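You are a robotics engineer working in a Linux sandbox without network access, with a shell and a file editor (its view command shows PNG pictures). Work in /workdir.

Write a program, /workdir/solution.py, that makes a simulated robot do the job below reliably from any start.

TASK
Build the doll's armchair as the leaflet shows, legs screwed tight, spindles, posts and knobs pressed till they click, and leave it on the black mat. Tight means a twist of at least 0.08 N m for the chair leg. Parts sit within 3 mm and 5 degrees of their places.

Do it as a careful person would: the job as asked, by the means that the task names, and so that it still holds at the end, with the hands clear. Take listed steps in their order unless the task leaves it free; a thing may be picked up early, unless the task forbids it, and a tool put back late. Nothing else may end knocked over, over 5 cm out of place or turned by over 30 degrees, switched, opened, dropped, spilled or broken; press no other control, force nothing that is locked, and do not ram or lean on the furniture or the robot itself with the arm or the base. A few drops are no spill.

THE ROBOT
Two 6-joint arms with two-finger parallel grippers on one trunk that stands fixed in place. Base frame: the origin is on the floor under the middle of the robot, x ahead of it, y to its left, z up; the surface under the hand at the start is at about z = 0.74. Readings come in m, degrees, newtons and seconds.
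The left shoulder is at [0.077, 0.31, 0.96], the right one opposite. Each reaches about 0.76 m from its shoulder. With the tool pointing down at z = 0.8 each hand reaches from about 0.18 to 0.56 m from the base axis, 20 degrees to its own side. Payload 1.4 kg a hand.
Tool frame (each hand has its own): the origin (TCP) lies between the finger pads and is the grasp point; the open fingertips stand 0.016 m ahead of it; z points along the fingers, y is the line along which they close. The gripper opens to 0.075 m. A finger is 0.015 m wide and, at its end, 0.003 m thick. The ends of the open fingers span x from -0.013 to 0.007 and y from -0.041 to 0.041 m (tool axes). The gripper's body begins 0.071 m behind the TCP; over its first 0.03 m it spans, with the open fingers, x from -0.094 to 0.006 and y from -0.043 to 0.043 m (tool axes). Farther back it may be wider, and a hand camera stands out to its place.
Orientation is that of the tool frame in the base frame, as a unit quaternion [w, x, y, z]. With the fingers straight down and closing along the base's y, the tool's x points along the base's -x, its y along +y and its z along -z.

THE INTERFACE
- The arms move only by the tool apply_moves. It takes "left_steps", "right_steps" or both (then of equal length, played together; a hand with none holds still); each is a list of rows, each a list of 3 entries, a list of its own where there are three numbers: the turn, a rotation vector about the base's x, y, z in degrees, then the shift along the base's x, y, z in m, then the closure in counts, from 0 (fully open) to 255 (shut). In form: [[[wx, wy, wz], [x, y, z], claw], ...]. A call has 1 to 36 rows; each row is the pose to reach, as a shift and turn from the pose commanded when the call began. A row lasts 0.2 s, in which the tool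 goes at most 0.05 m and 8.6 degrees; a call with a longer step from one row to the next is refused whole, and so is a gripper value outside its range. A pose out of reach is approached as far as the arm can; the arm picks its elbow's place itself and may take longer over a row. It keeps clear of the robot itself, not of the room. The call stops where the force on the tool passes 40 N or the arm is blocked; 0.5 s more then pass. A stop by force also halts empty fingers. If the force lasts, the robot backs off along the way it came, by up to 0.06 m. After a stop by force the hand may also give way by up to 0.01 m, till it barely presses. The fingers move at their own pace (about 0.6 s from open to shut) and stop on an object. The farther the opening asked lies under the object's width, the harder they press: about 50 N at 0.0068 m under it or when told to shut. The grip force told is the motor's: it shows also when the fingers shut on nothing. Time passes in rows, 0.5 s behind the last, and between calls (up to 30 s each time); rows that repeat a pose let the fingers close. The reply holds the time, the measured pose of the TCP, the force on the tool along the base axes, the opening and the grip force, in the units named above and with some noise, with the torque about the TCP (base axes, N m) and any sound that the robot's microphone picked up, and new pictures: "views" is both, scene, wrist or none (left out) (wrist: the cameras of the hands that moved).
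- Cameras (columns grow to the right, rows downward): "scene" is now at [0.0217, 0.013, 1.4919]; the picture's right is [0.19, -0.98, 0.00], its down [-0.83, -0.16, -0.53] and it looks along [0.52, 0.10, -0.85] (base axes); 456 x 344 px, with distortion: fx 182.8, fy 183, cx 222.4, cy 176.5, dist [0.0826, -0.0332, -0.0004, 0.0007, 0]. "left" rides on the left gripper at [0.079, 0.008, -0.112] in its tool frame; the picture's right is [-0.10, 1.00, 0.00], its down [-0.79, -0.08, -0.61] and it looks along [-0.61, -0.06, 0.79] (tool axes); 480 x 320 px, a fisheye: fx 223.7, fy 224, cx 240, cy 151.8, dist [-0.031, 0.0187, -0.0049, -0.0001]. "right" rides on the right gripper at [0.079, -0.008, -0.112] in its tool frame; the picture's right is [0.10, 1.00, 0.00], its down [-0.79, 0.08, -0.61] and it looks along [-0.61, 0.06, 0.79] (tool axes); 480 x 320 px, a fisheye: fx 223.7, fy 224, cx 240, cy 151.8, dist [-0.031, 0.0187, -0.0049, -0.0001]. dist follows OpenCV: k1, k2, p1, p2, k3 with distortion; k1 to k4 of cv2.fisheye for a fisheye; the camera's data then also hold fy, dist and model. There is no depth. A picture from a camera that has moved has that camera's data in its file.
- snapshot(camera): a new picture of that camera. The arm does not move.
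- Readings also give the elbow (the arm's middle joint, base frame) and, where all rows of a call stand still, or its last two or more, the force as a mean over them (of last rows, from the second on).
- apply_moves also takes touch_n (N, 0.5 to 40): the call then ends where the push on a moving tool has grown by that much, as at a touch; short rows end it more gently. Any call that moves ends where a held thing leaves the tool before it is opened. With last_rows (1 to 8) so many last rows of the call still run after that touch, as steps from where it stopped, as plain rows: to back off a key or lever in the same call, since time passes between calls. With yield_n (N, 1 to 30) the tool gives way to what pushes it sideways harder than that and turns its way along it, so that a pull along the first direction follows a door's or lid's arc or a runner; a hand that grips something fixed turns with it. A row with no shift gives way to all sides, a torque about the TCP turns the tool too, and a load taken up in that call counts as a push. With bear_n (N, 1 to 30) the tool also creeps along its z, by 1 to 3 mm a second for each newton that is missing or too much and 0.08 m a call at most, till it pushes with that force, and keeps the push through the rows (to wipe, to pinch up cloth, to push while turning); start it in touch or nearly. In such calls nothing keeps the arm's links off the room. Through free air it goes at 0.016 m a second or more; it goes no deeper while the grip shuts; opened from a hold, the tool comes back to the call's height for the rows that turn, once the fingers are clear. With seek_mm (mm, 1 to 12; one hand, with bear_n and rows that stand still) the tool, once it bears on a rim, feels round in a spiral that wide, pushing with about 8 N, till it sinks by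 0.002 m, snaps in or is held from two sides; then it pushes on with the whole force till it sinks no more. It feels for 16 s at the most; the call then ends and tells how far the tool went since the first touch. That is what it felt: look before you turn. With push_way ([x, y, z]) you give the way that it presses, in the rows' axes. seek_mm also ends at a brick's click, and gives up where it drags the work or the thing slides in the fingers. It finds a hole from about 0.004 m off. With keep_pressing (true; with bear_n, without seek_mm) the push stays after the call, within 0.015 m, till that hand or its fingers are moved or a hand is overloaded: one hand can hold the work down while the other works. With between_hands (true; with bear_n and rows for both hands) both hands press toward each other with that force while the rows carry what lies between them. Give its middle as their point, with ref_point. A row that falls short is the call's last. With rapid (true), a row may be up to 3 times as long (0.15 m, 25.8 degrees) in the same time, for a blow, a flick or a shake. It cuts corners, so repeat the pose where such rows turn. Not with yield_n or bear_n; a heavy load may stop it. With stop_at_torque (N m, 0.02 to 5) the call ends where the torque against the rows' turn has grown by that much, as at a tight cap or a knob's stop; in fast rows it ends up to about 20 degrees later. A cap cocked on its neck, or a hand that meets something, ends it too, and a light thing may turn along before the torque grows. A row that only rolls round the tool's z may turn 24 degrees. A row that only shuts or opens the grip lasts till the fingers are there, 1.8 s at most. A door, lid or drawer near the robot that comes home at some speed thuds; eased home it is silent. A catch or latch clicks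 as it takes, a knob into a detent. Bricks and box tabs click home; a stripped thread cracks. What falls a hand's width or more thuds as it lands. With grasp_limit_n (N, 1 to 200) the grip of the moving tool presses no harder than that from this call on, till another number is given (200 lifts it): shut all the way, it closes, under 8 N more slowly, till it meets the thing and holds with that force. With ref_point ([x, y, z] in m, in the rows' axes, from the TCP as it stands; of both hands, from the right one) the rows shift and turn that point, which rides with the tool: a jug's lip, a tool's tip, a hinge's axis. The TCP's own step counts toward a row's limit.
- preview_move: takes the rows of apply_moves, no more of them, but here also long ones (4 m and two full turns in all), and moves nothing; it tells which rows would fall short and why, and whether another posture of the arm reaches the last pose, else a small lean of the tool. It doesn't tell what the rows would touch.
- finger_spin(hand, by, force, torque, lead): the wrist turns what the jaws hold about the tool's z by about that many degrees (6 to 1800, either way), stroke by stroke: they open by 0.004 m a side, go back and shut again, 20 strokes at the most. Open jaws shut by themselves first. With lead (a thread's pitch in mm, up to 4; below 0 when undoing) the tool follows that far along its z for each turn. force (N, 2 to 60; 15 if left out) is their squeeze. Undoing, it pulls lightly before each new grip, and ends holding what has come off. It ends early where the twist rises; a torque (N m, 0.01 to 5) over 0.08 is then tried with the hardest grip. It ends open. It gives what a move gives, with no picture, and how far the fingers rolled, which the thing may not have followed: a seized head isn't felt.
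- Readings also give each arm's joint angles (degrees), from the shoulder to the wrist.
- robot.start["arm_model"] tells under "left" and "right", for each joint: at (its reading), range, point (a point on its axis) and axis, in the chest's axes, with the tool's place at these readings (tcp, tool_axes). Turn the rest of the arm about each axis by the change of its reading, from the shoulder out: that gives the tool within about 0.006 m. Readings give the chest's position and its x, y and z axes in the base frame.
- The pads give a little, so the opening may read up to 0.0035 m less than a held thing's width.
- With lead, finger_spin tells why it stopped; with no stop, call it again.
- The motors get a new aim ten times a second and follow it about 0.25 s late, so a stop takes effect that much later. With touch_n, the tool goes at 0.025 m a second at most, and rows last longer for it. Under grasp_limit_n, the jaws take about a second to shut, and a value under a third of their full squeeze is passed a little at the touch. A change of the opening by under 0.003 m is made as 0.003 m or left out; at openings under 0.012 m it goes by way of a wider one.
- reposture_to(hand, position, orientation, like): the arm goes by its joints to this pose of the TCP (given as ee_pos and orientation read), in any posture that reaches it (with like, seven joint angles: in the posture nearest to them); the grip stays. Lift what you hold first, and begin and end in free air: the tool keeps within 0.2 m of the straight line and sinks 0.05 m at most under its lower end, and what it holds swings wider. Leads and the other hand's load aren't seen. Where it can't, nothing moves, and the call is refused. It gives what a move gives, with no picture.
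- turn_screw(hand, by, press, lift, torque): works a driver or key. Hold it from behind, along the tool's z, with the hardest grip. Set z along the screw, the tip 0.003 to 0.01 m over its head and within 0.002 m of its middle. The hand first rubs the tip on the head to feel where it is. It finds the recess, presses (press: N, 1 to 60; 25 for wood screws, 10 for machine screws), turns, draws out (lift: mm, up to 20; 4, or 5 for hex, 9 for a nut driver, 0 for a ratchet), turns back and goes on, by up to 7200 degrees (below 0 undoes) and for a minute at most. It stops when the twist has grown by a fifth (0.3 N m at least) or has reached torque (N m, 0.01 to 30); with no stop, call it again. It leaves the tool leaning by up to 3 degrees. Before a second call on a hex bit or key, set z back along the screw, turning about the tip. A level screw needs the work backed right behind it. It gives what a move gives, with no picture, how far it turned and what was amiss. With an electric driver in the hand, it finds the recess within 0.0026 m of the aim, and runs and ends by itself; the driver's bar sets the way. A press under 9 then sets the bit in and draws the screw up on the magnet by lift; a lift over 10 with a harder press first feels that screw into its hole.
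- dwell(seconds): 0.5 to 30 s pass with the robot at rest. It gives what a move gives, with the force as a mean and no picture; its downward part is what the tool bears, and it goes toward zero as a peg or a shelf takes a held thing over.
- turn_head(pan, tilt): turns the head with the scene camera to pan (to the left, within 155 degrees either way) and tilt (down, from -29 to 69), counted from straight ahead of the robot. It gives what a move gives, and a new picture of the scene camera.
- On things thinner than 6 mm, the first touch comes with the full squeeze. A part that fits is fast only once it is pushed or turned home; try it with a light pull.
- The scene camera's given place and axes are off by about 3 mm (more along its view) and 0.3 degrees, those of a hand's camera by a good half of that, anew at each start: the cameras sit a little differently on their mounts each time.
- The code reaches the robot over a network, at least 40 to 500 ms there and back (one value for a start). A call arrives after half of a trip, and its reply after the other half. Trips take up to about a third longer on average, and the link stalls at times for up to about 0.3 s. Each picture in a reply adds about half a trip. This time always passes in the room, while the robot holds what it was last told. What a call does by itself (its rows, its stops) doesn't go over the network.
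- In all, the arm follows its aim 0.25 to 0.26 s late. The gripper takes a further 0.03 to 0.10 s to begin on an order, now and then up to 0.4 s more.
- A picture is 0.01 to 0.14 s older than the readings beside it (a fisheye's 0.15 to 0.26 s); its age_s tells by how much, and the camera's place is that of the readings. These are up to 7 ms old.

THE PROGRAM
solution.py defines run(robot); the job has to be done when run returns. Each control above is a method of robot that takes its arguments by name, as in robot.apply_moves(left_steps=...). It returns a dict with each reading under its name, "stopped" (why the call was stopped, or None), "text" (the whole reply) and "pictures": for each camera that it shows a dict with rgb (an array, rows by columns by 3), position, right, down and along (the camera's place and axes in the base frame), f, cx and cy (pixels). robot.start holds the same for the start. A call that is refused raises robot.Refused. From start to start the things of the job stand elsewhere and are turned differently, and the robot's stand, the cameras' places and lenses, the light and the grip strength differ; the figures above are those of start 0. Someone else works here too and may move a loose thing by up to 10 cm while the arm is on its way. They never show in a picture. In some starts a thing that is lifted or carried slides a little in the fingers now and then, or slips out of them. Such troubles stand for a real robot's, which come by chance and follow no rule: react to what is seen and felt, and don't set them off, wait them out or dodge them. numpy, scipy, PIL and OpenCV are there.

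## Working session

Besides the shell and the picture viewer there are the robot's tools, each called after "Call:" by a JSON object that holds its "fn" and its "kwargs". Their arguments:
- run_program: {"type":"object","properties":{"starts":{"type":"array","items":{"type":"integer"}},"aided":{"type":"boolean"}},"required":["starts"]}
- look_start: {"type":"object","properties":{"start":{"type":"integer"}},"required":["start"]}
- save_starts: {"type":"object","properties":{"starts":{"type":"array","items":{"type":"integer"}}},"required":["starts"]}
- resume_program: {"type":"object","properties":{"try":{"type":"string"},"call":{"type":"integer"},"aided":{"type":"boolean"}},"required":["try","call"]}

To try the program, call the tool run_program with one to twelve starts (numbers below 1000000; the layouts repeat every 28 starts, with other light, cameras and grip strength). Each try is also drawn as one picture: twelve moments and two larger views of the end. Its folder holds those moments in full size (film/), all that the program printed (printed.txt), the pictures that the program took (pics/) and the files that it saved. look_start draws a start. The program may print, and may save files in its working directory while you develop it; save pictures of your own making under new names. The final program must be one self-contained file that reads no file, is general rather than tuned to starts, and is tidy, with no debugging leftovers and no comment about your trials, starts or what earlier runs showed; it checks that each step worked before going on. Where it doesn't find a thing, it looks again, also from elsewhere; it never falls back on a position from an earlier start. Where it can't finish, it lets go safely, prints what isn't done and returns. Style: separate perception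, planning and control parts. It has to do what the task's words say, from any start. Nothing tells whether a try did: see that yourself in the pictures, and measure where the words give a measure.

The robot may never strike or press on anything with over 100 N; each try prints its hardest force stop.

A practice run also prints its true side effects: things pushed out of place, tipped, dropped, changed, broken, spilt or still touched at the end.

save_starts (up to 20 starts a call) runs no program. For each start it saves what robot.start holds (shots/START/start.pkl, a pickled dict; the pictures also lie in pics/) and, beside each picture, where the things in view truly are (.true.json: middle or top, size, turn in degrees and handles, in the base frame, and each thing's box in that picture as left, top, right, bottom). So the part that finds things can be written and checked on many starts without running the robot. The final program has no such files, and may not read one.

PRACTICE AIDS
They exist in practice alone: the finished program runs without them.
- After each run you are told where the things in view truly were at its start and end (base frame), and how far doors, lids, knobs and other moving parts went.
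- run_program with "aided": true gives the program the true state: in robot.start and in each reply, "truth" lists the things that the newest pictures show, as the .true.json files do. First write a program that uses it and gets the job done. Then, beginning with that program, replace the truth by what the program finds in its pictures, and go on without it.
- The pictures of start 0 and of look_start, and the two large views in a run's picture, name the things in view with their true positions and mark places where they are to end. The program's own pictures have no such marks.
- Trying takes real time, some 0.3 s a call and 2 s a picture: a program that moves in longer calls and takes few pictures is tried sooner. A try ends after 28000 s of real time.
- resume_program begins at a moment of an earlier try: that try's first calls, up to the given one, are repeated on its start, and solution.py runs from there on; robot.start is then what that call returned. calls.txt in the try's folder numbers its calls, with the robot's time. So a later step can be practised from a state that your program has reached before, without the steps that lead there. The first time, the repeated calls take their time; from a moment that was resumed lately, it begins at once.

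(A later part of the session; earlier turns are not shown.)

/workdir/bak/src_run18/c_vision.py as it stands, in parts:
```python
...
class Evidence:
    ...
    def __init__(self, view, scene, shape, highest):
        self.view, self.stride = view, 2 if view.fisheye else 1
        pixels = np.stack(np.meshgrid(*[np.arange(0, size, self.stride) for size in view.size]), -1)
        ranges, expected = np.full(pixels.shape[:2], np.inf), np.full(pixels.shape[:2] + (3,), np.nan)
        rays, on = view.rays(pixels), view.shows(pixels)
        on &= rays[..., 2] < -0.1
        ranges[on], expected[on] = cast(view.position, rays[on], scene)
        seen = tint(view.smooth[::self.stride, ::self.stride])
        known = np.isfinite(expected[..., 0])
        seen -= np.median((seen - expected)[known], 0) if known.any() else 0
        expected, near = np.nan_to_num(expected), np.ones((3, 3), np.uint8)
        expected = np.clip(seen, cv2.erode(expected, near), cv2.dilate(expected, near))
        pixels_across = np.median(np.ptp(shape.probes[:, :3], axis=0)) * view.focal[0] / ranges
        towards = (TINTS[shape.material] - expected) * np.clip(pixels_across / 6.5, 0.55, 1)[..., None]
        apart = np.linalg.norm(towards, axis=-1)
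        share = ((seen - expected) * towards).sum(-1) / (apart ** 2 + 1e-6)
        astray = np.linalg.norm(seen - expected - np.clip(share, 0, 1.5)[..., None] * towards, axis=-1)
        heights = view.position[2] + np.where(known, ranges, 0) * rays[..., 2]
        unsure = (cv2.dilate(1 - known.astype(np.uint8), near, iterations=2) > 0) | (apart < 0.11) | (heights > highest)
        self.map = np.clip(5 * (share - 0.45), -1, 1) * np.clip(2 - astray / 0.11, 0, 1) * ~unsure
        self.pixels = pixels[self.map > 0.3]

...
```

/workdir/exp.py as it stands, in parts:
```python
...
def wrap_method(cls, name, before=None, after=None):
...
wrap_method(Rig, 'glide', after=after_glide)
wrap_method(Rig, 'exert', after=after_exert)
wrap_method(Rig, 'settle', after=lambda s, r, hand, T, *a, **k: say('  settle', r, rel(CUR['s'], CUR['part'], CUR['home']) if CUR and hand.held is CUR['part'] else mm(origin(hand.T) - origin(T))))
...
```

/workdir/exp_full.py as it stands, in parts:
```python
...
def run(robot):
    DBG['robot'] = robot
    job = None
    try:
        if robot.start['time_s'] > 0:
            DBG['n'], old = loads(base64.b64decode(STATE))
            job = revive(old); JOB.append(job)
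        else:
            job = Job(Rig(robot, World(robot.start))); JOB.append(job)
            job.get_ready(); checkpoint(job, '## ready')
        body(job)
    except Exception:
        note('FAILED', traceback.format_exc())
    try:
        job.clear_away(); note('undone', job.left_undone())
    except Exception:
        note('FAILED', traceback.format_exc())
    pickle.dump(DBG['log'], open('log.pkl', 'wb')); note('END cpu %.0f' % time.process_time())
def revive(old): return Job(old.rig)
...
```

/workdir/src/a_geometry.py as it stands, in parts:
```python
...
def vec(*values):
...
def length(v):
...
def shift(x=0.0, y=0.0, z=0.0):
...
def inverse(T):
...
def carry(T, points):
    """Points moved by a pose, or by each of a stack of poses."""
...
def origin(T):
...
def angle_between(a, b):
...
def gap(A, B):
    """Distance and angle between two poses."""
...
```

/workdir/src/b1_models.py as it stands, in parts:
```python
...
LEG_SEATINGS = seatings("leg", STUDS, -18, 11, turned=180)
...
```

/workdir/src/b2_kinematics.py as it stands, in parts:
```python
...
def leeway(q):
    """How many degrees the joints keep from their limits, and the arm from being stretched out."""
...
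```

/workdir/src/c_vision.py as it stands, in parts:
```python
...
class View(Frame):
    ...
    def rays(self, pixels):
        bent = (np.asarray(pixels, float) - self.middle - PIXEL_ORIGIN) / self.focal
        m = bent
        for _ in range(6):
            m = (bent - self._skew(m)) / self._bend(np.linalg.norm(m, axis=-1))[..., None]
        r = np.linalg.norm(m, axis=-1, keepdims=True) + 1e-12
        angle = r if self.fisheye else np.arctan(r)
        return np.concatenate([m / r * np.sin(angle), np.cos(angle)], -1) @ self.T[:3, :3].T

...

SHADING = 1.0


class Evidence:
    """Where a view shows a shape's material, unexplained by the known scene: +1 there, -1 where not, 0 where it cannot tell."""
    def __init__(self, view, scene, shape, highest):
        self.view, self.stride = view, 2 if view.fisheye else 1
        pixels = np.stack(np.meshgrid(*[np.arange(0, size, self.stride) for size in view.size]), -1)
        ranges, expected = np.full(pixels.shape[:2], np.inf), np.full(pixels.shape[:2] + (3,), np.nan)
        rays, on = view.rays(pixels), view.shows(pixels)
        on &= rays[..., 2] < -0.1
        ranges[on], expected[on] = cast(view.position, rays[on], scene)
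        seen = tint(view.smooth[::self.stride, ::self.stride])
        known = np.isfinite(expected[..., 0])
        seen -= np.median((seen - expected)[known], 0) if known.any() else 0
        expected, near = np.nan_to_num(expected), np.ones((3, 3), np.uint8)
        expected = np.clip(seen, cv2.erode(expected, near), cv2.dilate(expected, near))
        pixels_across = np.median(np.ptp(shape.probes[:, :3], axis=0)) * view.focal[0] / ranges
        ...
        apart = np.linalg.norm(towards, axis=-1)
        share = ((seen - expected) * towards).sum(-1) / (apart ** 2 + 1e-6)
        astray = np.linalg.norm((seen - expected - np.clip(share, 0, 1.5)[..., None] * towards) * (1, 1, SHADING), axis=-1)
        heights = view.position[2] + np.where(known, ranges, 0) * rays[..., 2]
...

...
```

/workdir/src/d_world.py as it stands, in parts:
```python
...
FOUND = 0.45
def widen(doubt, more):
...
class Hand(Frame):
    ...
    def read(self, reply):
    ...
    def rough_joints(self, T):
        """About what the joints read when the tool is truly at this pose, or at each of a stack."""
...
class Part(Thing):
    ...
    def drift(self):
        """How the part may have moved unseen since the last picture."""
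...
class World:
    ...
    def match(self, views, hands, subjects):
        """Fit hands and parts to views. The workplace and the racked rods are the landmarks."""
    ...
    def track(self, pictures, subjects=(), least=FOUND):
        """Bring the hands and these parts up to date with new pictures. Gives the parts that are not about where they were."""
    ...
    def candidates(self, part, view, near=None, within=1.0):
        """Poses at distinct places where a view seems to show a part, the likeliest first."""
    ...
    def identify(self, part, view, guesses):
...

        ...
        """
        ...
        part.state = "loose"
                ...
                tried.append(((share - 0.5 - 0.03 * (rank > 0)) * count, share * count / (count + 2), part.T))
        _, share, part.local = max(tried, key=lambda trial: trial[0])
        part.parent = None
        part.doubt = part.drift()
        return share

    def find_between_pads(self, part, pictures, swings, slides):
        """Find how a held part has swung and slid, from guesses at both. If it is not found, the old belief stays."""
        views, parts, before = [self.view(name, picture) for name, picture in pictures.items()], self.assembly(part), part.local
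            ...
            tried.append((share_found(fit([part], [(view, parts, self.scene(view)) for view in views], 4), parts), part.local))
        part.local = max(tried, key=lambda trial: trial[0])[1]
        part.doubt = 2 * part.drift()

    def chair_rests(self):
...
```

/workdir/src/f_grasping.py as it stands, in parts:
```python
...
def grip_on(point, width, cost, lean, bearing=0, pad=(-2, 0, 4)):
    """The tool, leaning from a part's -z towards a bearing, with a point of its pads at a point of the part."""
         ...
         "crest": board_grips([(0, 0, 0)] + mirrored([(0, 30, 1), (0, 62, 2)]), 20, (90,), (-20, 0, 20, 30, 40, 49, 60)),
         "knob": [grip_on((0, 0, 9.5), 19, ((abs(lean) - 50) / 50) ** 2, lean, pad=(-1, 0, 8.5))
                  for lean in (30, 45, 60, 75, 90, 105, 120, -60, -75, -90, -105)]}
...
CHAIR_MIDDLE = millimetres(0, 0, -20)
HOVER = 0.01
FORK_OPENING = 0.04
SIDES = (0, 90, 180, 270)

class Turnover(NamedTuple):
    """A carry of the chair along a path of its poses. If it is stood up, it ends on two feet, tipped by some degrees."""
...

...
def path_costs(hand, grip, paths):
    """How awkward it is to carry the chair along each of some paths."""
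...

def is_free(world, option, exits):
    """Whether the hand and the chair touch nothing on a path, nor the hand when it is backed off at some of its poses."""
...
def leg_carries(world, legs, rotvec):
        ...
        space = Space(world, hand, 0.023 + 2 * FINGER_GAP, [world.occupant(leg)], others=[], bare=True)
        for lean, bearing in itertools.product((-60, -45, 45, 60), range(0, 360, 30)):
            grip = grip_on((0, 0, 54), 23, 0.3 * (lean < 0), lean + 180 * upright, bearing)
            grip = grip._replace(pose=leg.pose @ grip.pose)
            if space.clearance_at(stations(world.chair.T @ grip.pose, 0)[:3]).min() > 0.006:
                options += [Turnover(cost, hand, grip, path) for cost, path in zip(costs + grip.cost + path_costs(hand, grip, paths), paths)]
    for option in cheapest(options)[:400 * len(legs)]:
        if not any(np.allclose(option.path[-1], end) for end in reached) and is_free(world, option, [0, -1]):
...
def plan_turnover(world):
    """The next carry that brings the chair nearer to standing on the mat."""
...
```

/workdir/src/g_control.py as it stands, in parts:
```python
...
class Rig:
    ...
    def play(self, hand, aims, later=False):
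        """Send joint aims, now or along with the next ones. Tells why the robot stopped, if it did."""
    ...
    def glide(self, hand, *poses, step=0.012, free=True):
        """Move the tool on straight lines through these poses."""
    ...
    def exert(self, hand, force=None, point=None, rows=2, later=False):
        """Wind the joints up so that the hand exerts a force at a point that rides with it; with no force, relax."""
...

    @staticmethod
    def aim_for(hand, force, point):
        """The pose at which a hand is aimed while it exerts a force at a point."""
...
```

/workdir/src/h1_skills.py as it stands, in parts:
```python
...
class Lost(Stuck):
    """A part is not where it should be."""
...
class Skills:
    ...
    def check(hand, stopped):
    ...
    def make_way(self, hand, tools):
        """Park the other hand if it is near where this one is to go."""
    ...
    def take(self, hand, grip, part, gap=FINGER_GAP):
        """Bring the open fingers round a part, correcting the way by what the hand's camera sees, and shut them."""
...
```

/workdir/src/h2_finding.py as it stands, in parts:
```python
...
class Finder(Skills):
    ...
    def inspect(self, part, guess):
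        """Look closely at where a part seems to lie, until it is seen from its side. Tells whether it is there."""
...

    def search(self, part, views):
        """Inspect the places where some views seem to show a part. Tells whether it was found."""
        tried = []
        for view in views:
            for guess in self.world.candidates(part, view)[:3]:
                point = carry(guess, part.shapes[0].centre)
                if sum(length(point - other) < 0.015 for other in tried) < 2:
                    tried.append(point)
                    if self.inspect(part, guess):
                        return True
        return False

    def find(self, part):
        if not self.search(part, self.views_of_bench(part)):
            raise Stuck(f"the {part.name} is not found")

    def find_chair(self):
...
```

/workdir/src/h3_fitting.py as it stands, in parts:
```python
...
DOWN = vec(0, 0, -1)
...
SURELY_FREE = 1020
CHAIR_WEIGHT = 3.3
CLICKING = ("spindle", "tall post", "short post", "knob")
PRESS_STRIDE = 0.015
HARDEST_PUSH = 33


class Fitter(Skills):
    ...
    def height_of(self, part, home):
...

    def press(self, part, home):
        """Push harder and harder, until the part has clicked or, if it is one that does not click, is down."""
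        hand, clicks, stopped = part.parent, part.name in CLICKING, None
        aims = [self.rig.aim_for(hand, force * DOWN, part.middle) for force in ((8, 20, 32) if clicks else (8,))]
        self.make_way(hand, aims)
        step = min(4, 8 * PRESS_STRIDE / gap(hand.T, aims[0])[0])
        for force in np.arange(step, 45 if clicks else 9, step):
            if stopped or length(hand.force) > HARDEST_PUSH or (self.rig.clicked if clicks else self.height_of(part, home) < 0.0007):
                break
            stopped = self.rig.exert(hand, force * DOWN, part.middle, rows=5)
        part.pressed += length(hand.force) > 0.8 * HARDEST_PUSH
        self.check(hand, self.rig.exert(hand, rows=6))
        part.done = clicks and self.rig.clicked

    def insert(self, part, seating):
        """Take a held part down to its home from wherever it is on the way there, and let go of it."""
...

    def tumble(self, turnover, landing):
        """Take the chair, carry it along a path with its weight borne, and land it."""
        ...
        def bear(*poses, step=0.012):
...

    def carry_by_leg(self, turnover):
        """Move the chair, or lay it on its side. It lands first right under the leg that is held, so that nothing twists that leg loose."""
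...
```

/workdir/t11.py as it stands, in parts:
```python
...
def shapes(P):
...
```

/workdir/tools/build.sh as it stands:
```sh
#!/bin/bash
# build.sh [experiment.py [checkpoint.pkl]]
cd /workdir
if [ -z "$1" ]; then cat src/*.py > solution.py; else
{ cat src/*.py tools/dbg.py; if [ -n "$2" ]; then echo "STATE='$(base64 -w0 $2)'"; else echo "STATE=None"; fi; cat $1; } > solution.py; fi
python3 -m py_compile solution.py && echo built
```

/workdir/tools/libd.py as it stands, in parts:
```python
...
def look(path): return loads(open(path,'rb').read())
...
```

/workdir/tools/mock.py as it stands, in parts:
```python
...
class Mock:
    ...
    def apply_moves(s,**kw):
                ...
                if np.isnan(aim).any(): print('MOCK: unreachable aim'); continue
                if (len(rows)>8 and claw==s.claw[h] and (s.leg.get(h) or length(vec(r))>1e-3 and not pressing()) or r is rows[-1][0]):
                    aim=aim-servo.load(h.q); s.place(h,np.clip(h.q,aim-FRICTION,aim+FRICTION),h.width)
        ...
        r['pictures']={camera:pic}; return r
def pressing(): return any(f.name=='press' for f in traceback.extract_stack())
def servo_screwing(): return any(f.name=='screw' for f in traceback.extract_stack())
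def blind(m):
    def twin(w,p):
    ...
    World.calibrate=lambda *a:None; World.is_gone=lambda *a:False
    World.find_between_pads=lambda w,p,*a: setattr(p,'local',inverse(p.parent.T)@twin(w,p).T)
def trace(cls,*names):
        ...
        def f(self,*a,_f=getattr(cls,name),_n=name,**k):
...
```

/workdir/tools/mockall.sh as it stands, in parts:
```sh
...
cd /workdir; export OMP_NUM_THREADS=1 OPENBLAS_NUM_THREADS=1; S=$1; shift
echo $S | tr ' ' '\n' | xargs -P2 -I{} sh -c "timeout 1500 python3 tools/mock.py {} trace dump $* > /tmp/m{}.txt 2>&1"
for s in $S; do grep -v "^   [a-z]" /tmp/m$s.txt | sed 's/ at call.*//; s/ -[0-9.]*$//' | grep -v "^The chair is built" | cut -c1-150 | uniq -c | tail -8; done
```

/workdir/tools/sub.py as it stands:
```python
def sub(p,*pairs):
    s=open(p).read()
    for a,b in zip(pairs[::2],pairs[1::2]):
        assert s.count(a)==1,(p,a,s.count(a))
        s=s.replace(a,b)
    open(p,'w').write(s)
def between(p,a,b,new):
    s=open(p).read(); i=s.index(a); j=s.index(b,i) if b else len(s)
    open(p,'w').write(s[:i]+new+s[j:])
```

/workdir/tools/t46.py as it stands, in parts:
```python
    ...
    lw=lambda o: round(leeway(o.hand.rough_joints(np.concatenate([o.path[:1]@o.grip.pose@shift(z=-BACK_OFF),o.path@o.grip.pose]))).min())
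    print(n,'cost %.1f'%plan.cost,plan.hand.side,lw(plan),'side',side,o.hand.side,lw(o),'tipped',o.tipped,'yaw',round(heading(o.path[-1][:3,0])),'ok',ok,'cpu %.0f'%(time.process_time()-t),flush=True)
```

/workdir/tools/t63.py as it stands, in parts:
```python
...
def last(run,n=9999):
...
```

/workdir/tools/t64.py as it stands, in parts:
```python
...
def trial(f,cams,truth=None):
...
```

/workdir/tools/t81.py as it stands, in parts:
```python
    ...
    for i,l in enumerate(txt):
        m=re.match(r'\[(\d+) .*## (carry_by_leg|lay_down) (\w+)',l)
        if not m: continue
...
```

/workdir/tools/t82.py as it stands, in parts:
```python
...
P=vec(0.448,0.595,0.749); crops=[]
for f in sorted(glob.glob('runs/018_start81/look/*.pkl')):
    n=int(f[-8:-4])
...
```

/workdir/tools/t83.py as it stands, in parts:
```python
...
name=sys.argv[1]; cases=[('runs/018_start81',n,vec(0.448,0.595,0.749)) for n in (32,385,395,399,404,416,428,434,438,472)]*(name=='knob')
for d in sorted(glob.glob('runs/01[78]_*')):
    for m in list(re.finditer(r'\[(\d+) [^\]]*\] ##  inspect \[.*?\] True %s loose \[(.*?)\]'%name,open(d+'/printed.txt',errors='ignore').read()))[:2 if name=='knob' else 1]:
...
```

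```bash
cd /workdir && cat > /tmp/e1.py <<'EOF'
exec(open('/workdir/tools/sub.py').read())
sub('src/c_vision.py','''SHADING = 1.0


''','',' * (1, 1, SHADING), axis=-1)',', axis=-1)',"np.linalg.norm((seen - expected - np.clip(share, 0, 1.5)[..., None] * towards), axis=-1)","np.linalg.norm(seen - expected - np.clip(share, 0, 1.5)[..., None] * towards, axis=-1)")
between('src/h2_finding.py','    def search(self, part, views):','    def find(self, part):','''    def search(self, part, views):
        """Inspect the places where some views seem to show a part, new places first. Tells whether it was found."""
        tried = []

        def visits(guess):
            return sum(length(carry(guess, part.shapes[0].centre) - carry(other, part.shapes[0].centre)) < 0.02 for other in tried)

        for view in views:
            for guess in sorted(self.world.candidates(part, view)[:12], key=visits)[:3]:
                if visits(guess) < 2:
                    tried.append(guess)
                    if self.inspect(part, guess):
                        return True
        return False

''')
EOF
python3 /tmp/e1.py; cat tools/libw.py; cat tools/libd.py; cat tools/lib.py | head -30; export OMP_NUM_THREADS=1; timeout 550 python3 tools/t82.py
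```

```text
exec(open('/workdir/tools/libd.py').read())
def true_world(s):
    b,T=pickle.load(open(f'/workdir/worlds/{s}.pkl','rb')); w=loads(b); arms=iter(w.parts[1:3])
    for t in T['things']:
        c=t.get('centre')
        if t['name']=='chair seat': w.chair.local=shift(c[0],c[1],MAT_TOP)@turn(z=t['yaw']-90)@turn(x=180); w.chair.state='loose'
        if t['name']=='chair arm': p=next(arms); p.local=shift(c[0],c[1],TABLE)@turn(z=t['yaw']+90); p.state='loose'
        if t['name']=='crest rail': p=w.parts[3]; p.local=shift(c[0],c[1],TABLE)@turn(z=t['yaw']-90); p.state='loose'
    return w
def mount(w,seating):
    p=next(p for p in w.parts if p.name==seating.name and p.state!='mounted'); p.parent,p.local,p.state=w.chair,seating.pose,'mounted'; return p
exec(open('/workdir/tools/lib.py').read())
_src=open('/workdir/tools/dbg.py').read()
exec(_src[:_src.index('STANDARD =')]); exec(_src[_src.index('def overlay'):_src.index('def checkpoint')])
def look(path): return loads(open(path,'rb').read())
def oldlook(f):
    w,pics,subj=look(f)
    for p in w.parts:
        p.shapes=SHAPES[p.name]
        if not hasattr(p,'turned'): p.turned,p.tight=0,False
    for h in w.hands: h.things=h.body(h,h.q,h.width)
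    return w,pics,subj
def crop(v,c,half=0.03,size=160):
    d=unit(c-v.position); ex=unit(np.cross(d,vec(0,0,1))); ey=np.cross(ex,d); g=np.linspace(-half,half,size)
    P=c+g[None,:,None]*ex-g[:,None,None]*ey
    im=cv2.remap(v.rgb,v.project(P).astype(np.float32),None,cv2.INTER_CUBIC)
    return np.ascontiguousarray((255*(np.clip(im[...,::-1],0,255)/255.)**0.7).astype(np.uint8))
def sheet(ims,n,path):
    ims=list(ims)+[0*ims[0]]*(-len(ims)%n); cv2.imwrite(path,np.vstack([np.hstack(ims[i:i+n]) for i in range(0,len(ims),n)]))
import pickle,time,glob,sys,os,json
for f in sorted(glob.glob('/workdir/src/*.py')): exec(compile(open(f).read(),f,'exec'))
exec(open('/workdir/tools/draw.py').read())
np.set_printoptions(precision=4, suppress=True, linewidth=200)
def hand_pose(r,h): return pose(r[h+'_ee_pos'],Rotation.from_quat(np.roll(r[h+'_orientation'],-1)).as_matrix())
def rectify(v,o,ex,ey,xr,yr,res=0.00025,grid=0.01,label=''):
    xs=np.arange(xr[0],xr[1],res); ys=np.arange(yr[1],yr[0],-res)
    P=vec(o)+xs[None,:,None]*vec(ex)+ys[:,None,None]*vec(ey)
    im=cv2.remap(v.rgb,v.project(P).astype(np.float32),None,cv2.INTER_CUBIC)
    im=np.ascontiguousarray((255*(np.clip(im[...,::-1],0,255)/255.)**0.7).astype(np.uint8)); ov=im.copy()
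    for x in np.arange(math.ceil(xr[0]/grid),xr[1]/grid)*grid:
        u=int(round((x-xr[0])/res)); cv2.line(ov,(u,0),(u,len(ys)),(255,255,255)); cv2.putText(im,'%.0f'%(x*1e3),(u-8,10),0,0.33,(0,255,255))
    for y in np.arange(math.ceil(yr[0]/grid),yr[1]/grid)*grid:
        u=int(round((yr[1]-y)/res)); cv2.line(ov,(0,u),(len(xs),u),(255,255,255)); cv2.putText(im,'%.0f'%(y*1e3),(0,u+3),0,0.33,(0,255,255))
    cv2.putText(im,label,(30,25),0,0.45,(0,0,255))
    return cv2.addWeighted(im,0.8,ov,0.2,0)
def side(v,foot,zr,w=0.02,res=0.00025,label=''):
    d=vec(foot)-v.position; ex=unit(vec(d[1],-d[0],0)); return rectify(v,foot,ex,(0,0,1),(-w,w),zr,res,0.01,label)
from scipy.spatial import cKDTree
def calibrate(P,free,build,iters=6,sig=2.0,verbose=True):
    """P: dict of params (mm). build(P)-> list of (frames,sighting); frames persist between builds."""
    P0=dict(P)
    for it in range(iters):
        H=np.eye(len(free))/sig**2; g=np.array([(P0[k]-P[k])/sig**2 for k in free]); tot=[]
        base=build(P)
        for frames,s in base:
            if frames:
                saved=[f.doubt for f in frames]; 
                for f in frames:
                    if not hasattr(f,'d0'): f.d0=f.doubt
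4 scene dist 1.04 bares True cands 100 rank 14 score 0.66 [0.439 0.59  0.753] 0.76 [0.443 0.595 0.749]
23 scene dist 1.04 bares True cands 65 rank 11 score 0.66 [0.439 0.59  0.753] 0.81 [0.445 0.596 0.749]
26 scene dist 1.04 bares False cands 62 rank None score [] [] [] [0.    0.    0.012]
32 left dist 0.23 bares True cands 59 rank 27 score 0.54 [0.437 0.599 0.749] 0.72 [0.456 0.608 0.749]
376 left dist 0.48 bares True cands 1 rank None score 0.11 [0.439 0.571 0.753] 0.74 [0.446 0.59  0.749]
385 left dist 0.48 bares True cands 4 rank 0 score 0.66 [0.441 0.583 0.753] 0.76 [0.442 0.595 0.749]
395 left dist 0.33 bares True cands 3 rank 2 score 0.33 [0.453 0.576 0.753] 0.75 [0.45  0.592 0.749]
399 left dist 0.36 bares True cands 1 rank 0 score 0.45 [0.442 0.588 0.753] 0.81 [0.443 0.594 0.749]
402 left dist 0.46 bares True cands 9 rank None score [] [] [] [0.    0.    0.012]
404 left dist 0.33 bares True cands 1 rank None score 0.27 [0.449 0.565 0.753] 0.75 [0.448 0.592 0.749]
414 left dist 0.32 bares False cands 4 rank None score [] [] [] [0.    0.    0.012]
416 left dist 0.24 bares True cands 12 rank 11 score 0.37 [0.441 0.592 0.753] 0.88 [0.449 0.596 0.749]
424 left dist 0.48 bares True cands 7 rank 5 score 0.37 [0.435 0.584 0.753] 0.86 [0.447 0.588 0.749]
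426 left dist 0.18 bares False cands 2 rank None score [] [] [] [0.    0.    0.012]
428 left dist 0.34 bares True cands 2 rank None score 0.22 [0.44  0.589 0.753] 0.83 [0.448 0.592 0.749]
434 left dist 0.21 bares True cands 8 rank 7 score 0.39 [0.435 0.589 0.753] 0.87 [0.448 0.595 0.749]
438 left dist 0.26 bares True cands 14 rank 4 score 0.46 [0.436 0.59  0.753] 0.74 [0.447 0.597 0.749]
472 left dist 0.33 bares True cands 4 rank 0 score 0.51 [0.452 0.58  0.753] 0.79 [0.449 0.595 0.749]
474 left dist 0.47 bares True cands 3 rank None score 0.18 [0.428 0.574 0.753] 0.77 [0.443 0.581 0.749]
478 left dist 0.33 bares False cands 5 rank None score [] [] [] [0.    0.    0.012]
480 left dist 0.30 bares True cands 1 rank 0 score 0.4 [0.439 0.579 0.753] 0.77 [0.446 0.595 0.749]
[0.3302 0.1292 0.74  ]
```

```bash
cd /workdir && cat > /tmp/e2.py <<'EOF'
exec(open('/workdir/tools/sub.py').read())
sub('src/g_control.py','''    @staticmethod
    def aim_for(''','''    def push(self, hand, force, point):
        """Build up a force and take it off again within one call, since a call must not end with the arm far behind its aim."""
        servo, relaxed = self.servos[hand], self.servos[hand].aim
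        self.exert(hand, force, point, rows=20, later=True)
        stopped = self.play(hand, [servo.aim] * 3 + list(np.linspace(servo.aim, relaxed, 11)[1:]))
        servo.push = None
        return stopped

    @staticmethod
    def aim_for(''')
between('src/h3_fitting.py','    def press(self, part, home):','    def insert(','''    def press(self, part, home):
        """Push harder and harder, until the part has clicked or, if it is one that does not click, is down."""
        hand, clicks = part.parent, part.name in CLICKING
        forces = FIRM_PUSHES if clicks else GENTLE_PUSHES
        for force in forces:
            if self.rig.clicked if clicks else self.height_of(part, home) < 0.0007:
                break
            self.make_way(hand, [self.rig.aim_for(hand, share * force * DOWN, part.middle) for share in (0.3, 0.65, 1)])
            part.pressed += force == FIRM_PUSHES[-1]
            if self.rig.push(hand, force * DOWN, part.middle):
                break
        self.check(hand, self.rig.exert(hand, rows=8 if self.rig.servos[hand].trail else 2))
        part.done = clicks and self.rig.clicked

''')
sub('src/h3_fitting.py','''PRESS_STRIDE = 0.015
HARDEST_PUSH = 33
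''','''FIRM_PUSHES = (19, 25, 32)
GENTLE_PUSHES = (4, 8)
''','rows=8 if self.rig.servos[hand].trail else 2','rows=6')
sub('src/f_grasping.py','''grip_on((0, 0, 9.5), 19, ((abs(lean) - 50) / 50) ** 2, lean, pad=(-1, 0, 8.5))''','''grip_on((0, 0, 10.5), 19, ((abs(lean) - 50) / 50) ** 2, lean, pad=(-1, 0, 11 if abs(lean) <= 60 else 8.5))''')
sub('tools/mock.py',"""                if (len(rows)>8 and claw==s.claw[h]""","""                if shoving(): continue
                if (len(rows)>8 and claw==s.claw[h]""","def pressing():","def shoving(): return any(f.name=='push' for f in traceback.extract_stack())\ndef pressing():")
sub('exp.py',"wrap_method(Rig, 'exert', after=after_exert)","wrap_method(Rig, 'push', after=after_exert)")
EOF
python3 /tmp/e2.py; grep -a "push\|exert\|blocked" runs/019_start4/printed.txt | cut -c1-220 | tail -22; sed -n 1,148p src/e_planning.py
```

```text
[36 98s w83] apply_moves stopped in row 22 (right hand): the arm was blocked; the commanded pose is now the measured one
[36 98s w83] ## force 30 lag (0.23222706371625446, 50.68307963889533) peak [-13.  40. 137. -14.  22.  -8.] calls 1 stop stopped in row 22 (right hand): the arm was blocked; the commanded pose is now the measured one F [-


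# ======================================================================================
# Planning: clearances and routes.
# ======================================================================================

ROUTE_MARGIN = 0.015
SELF_MARGIN = 0.005
PEDESTAL_MARGINS = (0.01, 0.01, 0.002)
JOINT_LEVERS = vec(0.45, 0.45, 0.35, 0.28, 0.22, 0.12)


class Stuck(Exception):
    """A step cannot be done, or did not work."""


class NoWay(Stuck):
    """No free way to a pose was found."""


def clearance(probes, obstacles, enough=0.03):
    """For each placing of a set of balls in a stack, the least distance to any obstacle; what is beyond enough is not told apart."""
    least = np.full(len(probes), enough)
    if not probes.size:
        return least
    middles = probes[:, np.r_[probes[0, :, :3].argmin(0), probes[0, :, :3].argmax(0)], :3].mean(1)
    radius = (np.linalg.norm(probes[0, :, :3] - middles[0], axis=-1) + probes[0, :, 3]).max()
    for thing in obstacles:
        near = np.flatnonzero(thing.clearance(middles) < radius + enough)
        if len(near):
            least[near] = np.minimum(least[near], (thing.clearance(probes[near, :, :3]) - probes[near, :, 3]).min(1))
    return least


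class Space:
    """The room that one hand has to move in, at some opening and with what it holds.

    Unless others are given, the other hand counts where it is now. With bare, the load is left out.
    """

    def __init__(self, world, hand, width=None, ignoring=(), others=None, bare=False):
        self.hand, self.pedestal = hand, world.pedestal
        width = hand.width if width is None else width
        load = world.assembly(hand.held) if hand.held else []
        things = world.surroundings() + (world.other(hand).things if others is None else others)
        self.floor = [world.mat, world.border]
        self.obstacles = [thing for thing in things if thing not in [*load, *ignoring, *self.floor, world.bench, world.pedestal]]
        self.obstacles += [Thing("neighbours", NEIGHBOURS, np.eye(4), parent=world.station), Thing("pedestal", PEDESTAL, shift(SELF_MARGIN))]
        fingers, housing, camera = (np.vstack([carry_probes(thing.local, thing.probes) for thing in things])
                                    for things in np.split(np.array(hand.body(None, hand.q, width)[:4]), (2, 3)))
        for group in (fingers, housing, camera):
            group[:, 3] += 0.03 * np.maximum(np.linalg.norm(group[:, :3], axis=1) - 0.02, 0)
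        self.groups = [fingers, housing, camera] + [carry_probes(inverse(hand.T) @ part.T, part.probes) for part in load if not bare]
        self.error = hand.error_at(hand.q)

    def clearance(self, q, tools=None):
        """The clearance at each of a stack of joint vectors. The fingers may come nearer to the bench than the rest.

        The robot keeps its distance from its pedestal by where it reads the hand to be, so that counts as well.
        """
        frames = self.hand.linkage.links(q)
        tools = frames[-1] @ self.error if tools is None else tools
        stacks = [carry_probes(tools, group) for group in self.groups]
        stacks += [carry_probes(frames[joint] @ place, shapes[0].probes[:-16:6]) for joint, place, shapes in LINKS[1:]]
        over_bench = [clearance(stack, self.floor) for stack in stacks]
        over_bench[0] += 0.005 * (over_bench[0] > -0.0005)
        on_upper_arm = carry_probes(inverse(frames[1]) @ tools, self.groups[2])
        own = clearance(on_upper_arm, [Thing("link", LINKS[0][2], np.eye(4))], 0.03 + 2 * SELF_MARGIN) - 2 * SELF_MARGIN
        as_read = [clearance(carry_probes(frames[-1], group), [self.pedestal], 0.07) - margin - self.hand.wariness
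                   for group, margin in zip(self.groups, PEDESTAL_MARGINS)]
        return np.min(over_bench + as_read + [own] + [clearance(stack, self.obstacles) for stack in stacks], axis=0)

    def clearance_at(self, tools):
        """The clearance at each of a stack of true tool poses; negative where the arm cannot get there."""
        q = self.hand.joints_for(tools)
        return np.where(leeway(q) > 1, self.clearance(np.nan_to_num(q), tools), -1.0)

    def withdrawal(self, T):
        """A pose straight back from T, in the plane of the pads, where the hand is well clear; None if there is none."""
        distances, angles = np.arange(0, 0.091, 0.0075), np.radians(vec(0, 25, 50, 75, -25))
        ways = T @ np.array([[shift(d * math.sin(a), 0, -d * math.cos(a)) for d in distances] for a in angles])
        room = self.clearance_at(ways.reshape(-1, 4, 4)).reshape(ways.shape[:2])
        free = np.minimum.accumulate(room[:, 1:], axis=1) > np.clip(room[0, 0] - 0.001, -0.003, 0.002)
        merit = np.minimum(room, ROUTE_MARGIN)[:, 1:] - 0.05 * np.abs(distances[1:] - 0.05) - 0.002 * np.abs(angles)[:, None]
        return ways[:, 1:][free][merit[free].argmax()] if free.any() else None

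    def passes(self, a, b, room_a, room_b):
        """Whether the straight way between two joint vectors is free. Near its ends it may be as tight as they are."""
        span = length(np.radians(b - a) * JOINT_LEVERS)
        share = np.linspace(0, 1, int(span / 0.012) + 3)[1:-1]
        needed = np.minimum(ROUTE_MARGIN, np.minimum(room_a + 0.1 * span * share, room_b + 0.1 * span * (1 - share))) - 0.002
        return all((self.clearance(a + np.outer(share[i::3], b - a)) > needed[i::3]).all() for i in range(min(3, len(share))))

    def waypoints(self, start, goal, count):
        """Postures above and around the straight way."""
        random = np.random.default_rng(count)
        share = np.clip(random.uniform(-0.3, 1.3, (count, 1)), 0, 1)
        tools = self.hand.linkage.tool(start + share * (goal - start) + random.normal(0, 1, (count, 6)) * count / 25)
        tools[:, :3, 3] += random.uniform((-0.1, -0.06, 0), (0.03, 0.06, 0.3), (count, 3)) * random.uniform(0.2, 1, (count, 1))
        q = self.hand.linkage.joints(tools)
        q[:, 3:] = np.clip(q[:, 3:], JOINT_LIMITS[3:, 0] + 6, JOINT_LIMITS[3:, 1] - 6)
        return q[leeway(q) > 4]

    def blocked_near(self, end, room, nodes):
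        """For each of some joint vectors, whether the straight way to it from an end of a route is blocked right at that end."""
        spans, steps = np.linalg.norm(np.radians(nodes - end) * JOINT_LEVERS, axis=1), (0.012, 0.03, 0.06)
        return np.any([self.clearance(end + np.minimum(step / spans, 1)[:, None] * (nodes - end))
                       < min(ROUTE_MARGIN, room + 0.1 * step) - 0.002 for step in steps], axis=0)

    def route(self, goal):
        """Joint vectors that lead to the goal on free straight ways."""
        ends = np.array([self.hand.q, goal])
        end_room = self.clearance(ends)
        if self.passes(*ends, *end_room):
            return [goal]
        for count in (100, 400):
            vias = self.waypoints(*ends, count)
            room = self.clearance(vias)
            nodes, room = np.vstack([ends, vias[room > ROUTE_MARGIN]]), np.r_[end_room, room[room > ROUTE_MARGIN]]
            cost = np.linalg.norm(np.radians(nodes[:, None] - nodes) * JOINT_LEVERS, axis=-1) + 0.02
            cost += 0.5 * (np.maximum(1.0 - origin(self.hand.linkage.tool(nodes))[:, 2], 0) + 4 * (0.03 - room))
            cost[0, 2:][self.blocked_near(ends[0], room[0], nodes[2:])] = np.inf
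            cost[2:, 1][self.blocked_near(ends[1], room[1], nodes[2:])] = np.inf
            cost[0, 1], free = np.inf, set()
            for _ in range(count // 2):
                way = cheapest_way(cost, 0, 1)
                if way is None:
                    break
                for a, b in zip(way, way[1:]):
                    if (a, b) not in free and not self.passes(nodes[a], nodes[b], room[a], room[b]):
                        cost[a, b] = np.inf
                        cost[:, b] += 0.03 * (b != 1)
                        cost[a] += 0.03 * (a != 0)
                        break
                    free.add((a, b))
                else:
                    return list(nodes[way[1:]])
        raise NoWay(f"no free way for the {self.hand.side} hand")


def cheapest_way(cost, start, goal):
    total, before = dijkstra(np.where(np.isfinite(cost), cost, 0), indices=start, return_predecessors=True)
    if not np.isfinite(total[goal]):
        return None
    way = [goal]
    while way[0] != start:
        way.insert(0, before[way[0]])
    return way
```

```bash
cd /workdir && cp src/f_grasping.py /tmp/f_old.py && cat > /tmp/e3.py <<'EOF'
exec(open('/workdir/tools/sub.py').read())
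sub('src/f_grasping.py','''HOVER = 0.01
''','''CHAIR_WEIGHT = 3.3
HOVER = 0.015
''','''class Turnover(NamedTuple):''','''# Ways to hold the chair by a leg: the height on the leg, how far out on the pads, the lean, and the torque that the pads bear.
LEG_HOLDS = [(54, 4, lean, 0.14) for lean in (-60, -45, 45, 60)] + [(14, 9, lean, 0.22) for lean in (-45, -30, 35, 50)]


class Turnover(NamedTuple):''','''def is_free(world, option, exits):''','''def swinging_torques(grip, paths):
    """The greatest torque with which the chair's weight swings it between the pads, on each of some paths."""
    return CHAIR_WEIGHT * np.abs(np.cross(carry(inverse(grip.pose), CHAIR_MIDDLE), (paths @ grip.pose)[..., 2, :3])[..., 1]).max(1)


def is_free(world, option, exits):''','''        for lean, bearing in itertools.product((-60, -45, 45, 60), range(0, 360, 30)):
            grip = grip_on((0, 0, 54), 23, 0.3 * (lean < 0), lean + 180 * upright, bearing)
''','''        for (height, depth, lean, bearable), bearing in itertools.product(LEG_HOLDS, range(0, 360, 15)):
            grip = grip_on((0, 0, height), 23, 0.3 * (lean < 0), lean + 180 * upright, bearing, (-2, 0, depth))
''','''                options += [Turnover(cost, hand, grip, path) for cost, path in zip(costs + grip.cost + path_costs(hand, grip, paths), paths)]
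''','''                risks = np.clip(6 * (swinging_torques(grip, paths) / bearable - 0.7), 0, 4)
                options += [Turnover(cost, hand, grip, path)
                            for cost, path in zip(costs + risks + grip.cost + path_costs(hand, grip, paths), paths)]
''')
sub('src/h3_fitting.py','CHAIR_WEIGHT = 3.3\n','')
EOF
python3 /tmp/e3.py; cat > tools/t84.py <<'EOF'
exec(open('/workdir/tools/libd.py').read())
import re
ds=sorted(glob.glob('runs/01[78]_*'))[int(sys.argv[1])::2]
for d in ds:
    txt=open(d+'/printed.txt',errors='ignore').read().split('\n')
    i=next((i for i,l in enumerate(txt) if re.match(r'\[(\d+) .*## (carry_by_leg|lay_down) (\w+)',l)),None)
    if i is None: continue
    n=int(txt[i][1:txt[i].index(' ')]); f=[x for x in sorted(glob.glob(d+'/look/*.pkl')) if int(x[-8:-4])<=n][-1]
    w,pics,sub=look(f); t=time.process_time()
    for h in w.hands: h.shunned=[]; h.wariness=0
    try: o=plan_turnover(w)
    except Stuck as e: print(d,e); continue
    leg=min(LEG_SEATINGS,key=lambda s:length(origin(s.pose)[:2]-origin(o.grip.pose)[:2])); G=inverse(leg.pose)@o.grip.pose
    tq=CHAIR_WEIGHT*np.cross(carry(inverse(o.grip.pose),CHAIR_MIDDLE),(o.path@o.grip.pose)[:,2,:3])[:,1]
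    print(d[6:],o.hand.side,'cost %.1f'%o.cost,'h %.0f lean %.0f'%(1000*G[2,3],angle_between(G[:3,2],vec(0,0,-1))*np.sign(-G[2,0])),'tq',(1000*tq[::4]).round(),'tip',o.path[-1][2,2]>-.9,'cpu %.0f'%(time.process_time()-t),flush=True)
EOF
export OMP_NUM_THREADS=1; (timeout 560 python3 tools/t84.py 0 > /tmp/a0.txt 2>&1 & timeout 560 python3 tools/t84.py 1 > /tmp/a1.txt 2>&1; wait); cat /tmp/a0.txt /tmp/a1.txt | sort
```

```text
17_start29 left cost 7.2 h 23 lean -30 tq [100.  59. -16. -70.] tip True cpu 12
17_start31 left cost 7.4 h 55 lean 45 tq [ 48.  84. 100.  83.] tip True cpu 16
17_start33 left cost 8.7 h 54 lean 60 tq [-28.  35. 102. 124.] tip True cpu 16
17_start35 left cost 6.8 h 55 lean 45 tq [ 47.  84. 100.  83.] tip True cpu 15
17_start36 left cost 6.7 h 23 lean -30 tq [100.  59. -16. -70.] tip True cpu 12
17_start37 left cost 6.8 h 55 lean 45 tq [ 48.  85. 100.  83.] tip True cpu 15
17_start38 left cost 6.2 h 23 lean -30 tq [100.  59. -16. -70.] tip True cpu 12
17_start42 left cost 6.8 h 55 lean 45 tq [ 47.  84. 100.  83.] tip True cpu 11
17_start46 left cost 6.6 h 23 lean -30 tq [100.  59. -16. -70.] tip True cpu 12
17_start47 left cost 6.4 h 23 lean -30 tq [166. 113.   3. -84.] tip True cpu 12
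17_start51 left cost 7.6 h 23 lean -30 tq [ 22.  -4. -36. -51.] tip True cpu 11
18_start56 left cost 8.1 h 55 lean 45 tq [ 48.  84. 100.  83.] tip True cpu 15
18_start58 right cost 7.0 h 54 lean 60 tq [ 77. 109. 110.  78.] tip True cpu 12
18_start60 left cost 10.7 h 54 lean 60 tq [-293. -198.   -1.  152.] tip True cpu 15
18_start61 left cost 8.8 h 54 lean 60 tq [-28.  35. 102. 124.] tip True cpu 15
18_start62 left cost 7.0 h 55 lean 45 tq [47. 84. 99. 82.] tip True cpu 14
18_start63 left cost 6.7 h 55 lean 45 tq [ 48.  84. 100.  83.] tip True cpu 15
18_start67 left cost 6.2 h 23 lean -30 tq [100.  59. -16. -70.] tip True cpu 11
18_start68 left cost 7.0 h 55 lean 45 tq [ 48.  84. 100.  83.] tip True cpu 10
18_start69 left cost 6.7 h 23 lean -30 tq [100.  59. -16. -70.] tip True cpu 13
18_start71 left cost 7.0 h 55 lean 45 tq [ 48.  84. 100.  83.] tip True cpu 16
18_start72 left cost 6.9 h 55 lean 45 tq [ 48.  85. 100.  83.] tip True cpu 18
18_start81 left cost 12.1 h 54 lean 60 tq [-279. -172.   30.  178.] tip True cpu 18
```

```bash
cd /workdir && cat > /tmp/e4.py <<'EOF'
exec(open('/workdir/tools/sub.py').read())
sub('src/f_grasping.py','(-45, -30, 35, 50)','(-45, -30, 40, 50)')
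between('src/h3_fitting.py','    def tumble(self, turnover, landing):','    def carry_by_leg(','''    def hangs_firmly(self, hand):
        """Look at the chair in a hand. Tells whether it is seen, and has not swung far between the pads."""
        self.chair.doubt = widen(self.chair.doubt, 2 * self.chair.drift())
        pictures = self.rig.pictures(hand.side, "scene")
        seen = (not self.world.track(pictures, [self.chair])
                or self.world.find_between_pads(self.chair, pictures, (0, 15, -15), (0, 0.012, -0.012, 0.024, -0.024)))
        return seen and gap(self.chair.local, inverse(self.chair.grip.pose))[1] < 30

    def tumble(self, turnover, landing):
        """Take the chair, carry it along a path with its weight borne, and land it. If it swings away, take it back."""
        hand, grip, path = turnover.hand, turnover.grip, turnover.path

        def bear(*poses, step=0.012):
            tools = np.array(poses) @ inverse(self.chair.local)
            if leeway(hand.rough_joints(tools)).min() < 1:
                tools = np.array(poses) @ grip.pose
            self.glide(hand, *tools, step=step, free=False)
            trail.extend(tools)

        self.make_way(hand, path[::3] @ grip.pose)
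        self.take(hand, grip, self.chair)
        trail, as_taken = [hand.T], self.chair.local
        self.rig.exert(hand, -CHAIR_WEIGHT * DOWN, carry(self.chair.T, CHAIR_MIDDLE), rows=4, later=True)
        for poses in ([shift(z=HOVER) @ self.chair.T], path[1:5], path[5:9], [*path[9:-1], shift(z=HOVER) @ landing]):
            bear(*poses)
            if not self.hangs_firmly(hand):
                self.chair.local = as_taken
                self.glide(hand, *trail[::-1], free=False)
                raise Lost(self.chair)
        bear(shift(z=-0.002) @ landing, step=0.004)
        self.rig.exert(hand, rows=3)

''')
sub('src/d_world.py','''        """Find how a held part has swung and slid, from guesses at both. If it is not found, the old belief stays."""''','''        """Find how a held part has swung and slid, from guesses at both. Tells whether it was found; if not, the old belief stays."""''','''        part.local = max(tried, key=lambda trial: trial[0])[1]
        part.doubt = 2 * part.drift()
''','''        share, part.local = max(tried, key=lambda trial: trial[0])
        part.doubt = 2 * part.drift()
        return share > FOUND
''')
sub('tools/mock.py',"setattr(p,'local',inverse(p.parent.T)@twin(w,p).T)","setattr(p,'local',inverse(p.parent.T)@twin(w,p).T) or True")
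EOF
python3 /tmp/e4.py; grep -a "seat [0-9]" runs/017_start42/printed.txt | awk -F'[][ ]' '$2>300' | grep -a -n "" | sed -n 1,3p | cut -c1-100; grep -a "## carry_by_leg\|## lay_down\|## stand_up\|TROUBLE" runs/017_start42/printed.txt | cut -c1-120
```

```text
1:[307 814s w1313] look 0.91/1196 | l  r[ 0.09 -0.07  0.01] t[-0.2 -0.4 -0. ] | leg 0.82 r[0.18 0.18
2:[309 821s w1320] look 0.92/607 | l  r[-0.06  0.01 -0.14] t[-0.6  0.2  0.3] | seat 0.87 r[0.05 0.05
3:[314 838s w1339] look 0.91/612 | l  r[-0.02 -0.07  0.03] t[0.1 0.  0.2] | seat 0.85 r[0.05 0.   0.
[367 970s w1561] ## lay_down left tipped 0.0 to r[-80.98  26.83 -29.68] t[441.6 103.  827.4]
[393 1043s w1649] ## TROUBLE the seat is not where it should be look < lay_down < turn_upright < persist
[430 1158s w1793] ## TROUBLE the right hand was stopped: stopped in row 5 (right hand): the force on the tool passed its
[433 1165s w1801] ## stand_up left tipped 24 to r[-22.75   9.42 -44.33] t[467.9 125.2 878.5]
[438 1180s w1814] ## TROUBLE the seat is not where it should be look < take < tumble < stand_up < turn_upright < persist
[463 1266s w1944] ## lay_down left tipped 0.0 to r[ 32.44 -79.43  36.02] t[415.5  73.1 818.5]
[492 1344s w2043] ## stand_up left tipped 20 to r[ 10.47 -18.13  59.37] t[396.6  26.8 874.1]
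[751 1953s w2841] ## TROUBLE the arm is not where it should be check < travel < put_down < set_down < bring < mount < pe
[929 2363s w3338] ## TROUBLE the knob is not where it should be check_grip < take < take_as_planned < pick_up < bring < 
[989 2533s w3561] ## TROUBLE a straight move is out of the right hand's reach glide < glide < engage < insert < mount < 
[1063 2722s w3829] ## TROUBLE the knob is not home verify < insert < mount < persist
[1118 2856s w4072] ## TROUBLE the knob is not home verify < insert < mount < persist
```

```bash
cd /workdir && cat > tools/t85.py <<'EOF'
import re,glob
for d in sorted(glob.glob('runs/01[78]_*')+glob.glob('runs/02*')):
    txt=open(d+'/printed.txt',errors='ignore').read().split('\n')
    for i,l in enumerate(txt):
        m=re.match(r'\[(\d+) .*## (carry_by_leg|lay_down|stand_up) (\w+)',l)
        if not m: continue
        took=False; last={}
        for k in txt[i+1:]:
            if '##  took' in k: took=True
            elif '##' in k: break
            elif took and ' look ' in k and ' seat ' in k:
                last.setdefault(k[1:k.index(' ')],[]).append(re.search(r'seat ([\d.]*)',k)[1])
        print(d[6:],m[2][:5],' '.join('/'.join(v) for v in last.values()))
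EOF
python3 tools/t85.py | grep stand
```

```text
17_start29 stand 0.79 0.79 0.76 0.82 0.83
17_start31 stand 0.85 0.83 0.79 0.82 0.77
17_start33 stand 0.78 0.78 0.77 0.73 0.86
17_start35 stand 0.84 0.85 0.82 0.82 0.67
17_start36 stand 0.83 0.84 0.79 0.84 0.86
17_start37 stand 0.84 0.83 0.85 0.83 0.81
17_start38 stand 0.79 0.81 0.79 0.81 0.81
17_start42 stand 
17_start42 stand 0.77 0.78 0.77 0.82 0.86
17_start46 stand 0.80 0.83 0.81 0.84 0.86
17_start47 stand 0.87 0.84 0.80 0.84 0.89
17_start51 stand 0.80 0.80 0.80 0.78 0.79
18_start58 stand 0.76
18_start58 stand 0.77 0.78 0.74 0.79 0.83
18_start60 stand 0.80 0.80 0.76 0.83 0.82
18_start61 stand 0.87 0.90 0.82 0.84 0.84
18_start62 stand 0.85 0.86 0.88 0.83 0.79
18_start63 stand 0.82 0.83 0.81 0.75 0.81
18_start67 stand 0.86 0.83 0.85 0.86 0.83
18_start68 stand 0.90 0.88 0.88 0.88 0.79
18_start69 stand 0.83 0.85 0.85 0.86 0.90
18_start71 stand 0.69 0.72 0.67 0.78 0.81
18_start72 stand 0.86 0.86 0.85 0.82 0.79
18_start81 stand 0.86 0.83 0.85 0.86 0.89
```

```bash
cd /workdir && export OMP_NUM_THREADS=1; (timeout 570 python3 tools/mock.py 17 fast exp vision > /tmp/m1.txt 2>&1 & (timeout 280 python3 tools/mock.py 4 fast > /tmp/m2.txt 2>&1; timeout 280 python3 tools/mock.py 26 fast >> /tmp/m2.txt 2>&1); wait); grep -a "##\|MOCK\|^start\|Error" /tmp/m1.txt | grep -av "took\|engaged\|CHECKP\|inspect" | cut -c1-170 | tail -40; cat /tmp/m2.txt | cut -c1-200
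```

```text
[59 124s w48] ## TROUBLE need at least one array to concatenate vstack < fit < match < match < track < track < screw < mount < persist
[82 170s w52] ## TROUBLE need at least one array to concatenate vstack < fit < match < match < track < track < screw < mount < persist
[106 218s w57] ## TROUBLE need at least one array to concatenate vstack < fit < match < match < track < track < screw < mount < persist
[128 257s w62] ## TROUBLE need at least one array to concatenate vstack < fit < match < match < track < track < screw < mount < persist
[133 271s w93] ## carry_by_leg left tipped 0.0 to r[-77.81  37.73 -42.09] t[493.9 -50.2 827.6]
[158 323s w100] ##  chair r[-77.77  37.73 -42.06] t[492.6 -49.4 827.3]
[158 323s w101] ## stand_up right tipped 20 to r[-19.54   5.24 -29.69] t[489.5 -23.9 877.1]
[187 395s w107] ##  chair r[  0.03   0.03 -30.25] t[468.3 -62.3 861.1]
[208 442s w111] ##   push 19.0 spindle pins [[0.1, -0.0, -0.7]] tilt [ 0.  -0.1 -0.1] F [0. 0. 0.] click True 
[230 488s w115] ##   push 19.0 spindle pins [[0.1, 0.2, -0.7]] tilt [ 0. -0. -0.] F [0. 0. 0.] click True 
[253 535s w119] ##   push 19.0 spindle pins [[0.1, 0.1, -0.8]] tilt [ 0. -0. -0.] F [0. 0. 0.] click True 
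[277 589s w122] ##   push 19.0 tall post pins [[-0.0, 0.3, -1.5]] tilt [0.  0.1 0. ] F [0. 0. 0.] click True 
[300 640s w126] ##   push 19.0 tall post pins [[-0.3, 0.1, -0.9]] tilt [ 0.  0. -0.] F [0. 0. 0.] click True 
[322 693s w132] ##   push 19.0 short post pins [[-0.1, 0.1, -0.7]] tilt [-0.  0. -0.] F [0. 0. 0.] click True 
[343 739s w139] ##   push 19.0 short post pins [[-0.1, -0.1, -0.6]] tilt [-0.  0. -0.] F [0. 0. 0.] click True 
[458 989s w171] ##   push 19.0 knob pins [[0.3, -0.1, -0.9]] tilt [-0.  -0.1  0. ] F [0. 0. 0.] click True 
[479 1036s w177] ##   push 19.0 knob pins [[0.4, -0.3, -1.2]] tilt [-0.1 -0.  -0. ] F [0. 0. 0.] click True 
[489 1060s w178] ## undone []
[489 1060s w178] ## END cpu 175
start 17: robot 1060s calls 489 pics 153 cpu 175 takes 18 true mounted 16 yaw -30 [-0.011 -0.   ]
The chair is built and stands on the mat.
start 4: robot 1189s calls 542 pics 163 cpu 135 takes 22 true mounted 16 yaw -30 [-0.011  0.001]
The chair is built and stands on the mat.
start 26: robot 1129s calls 517 pics 165 cpu 101 takes 20 true mounted 16 yaw -45 [-0.    -0.001]
```

```bash
cd /workdir && cp exp.py exp_full.py && bash tools/build.sh exp.py && rm -rf bak/src_run20 && cp -r src bak/src_run20
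```

```text
built
```

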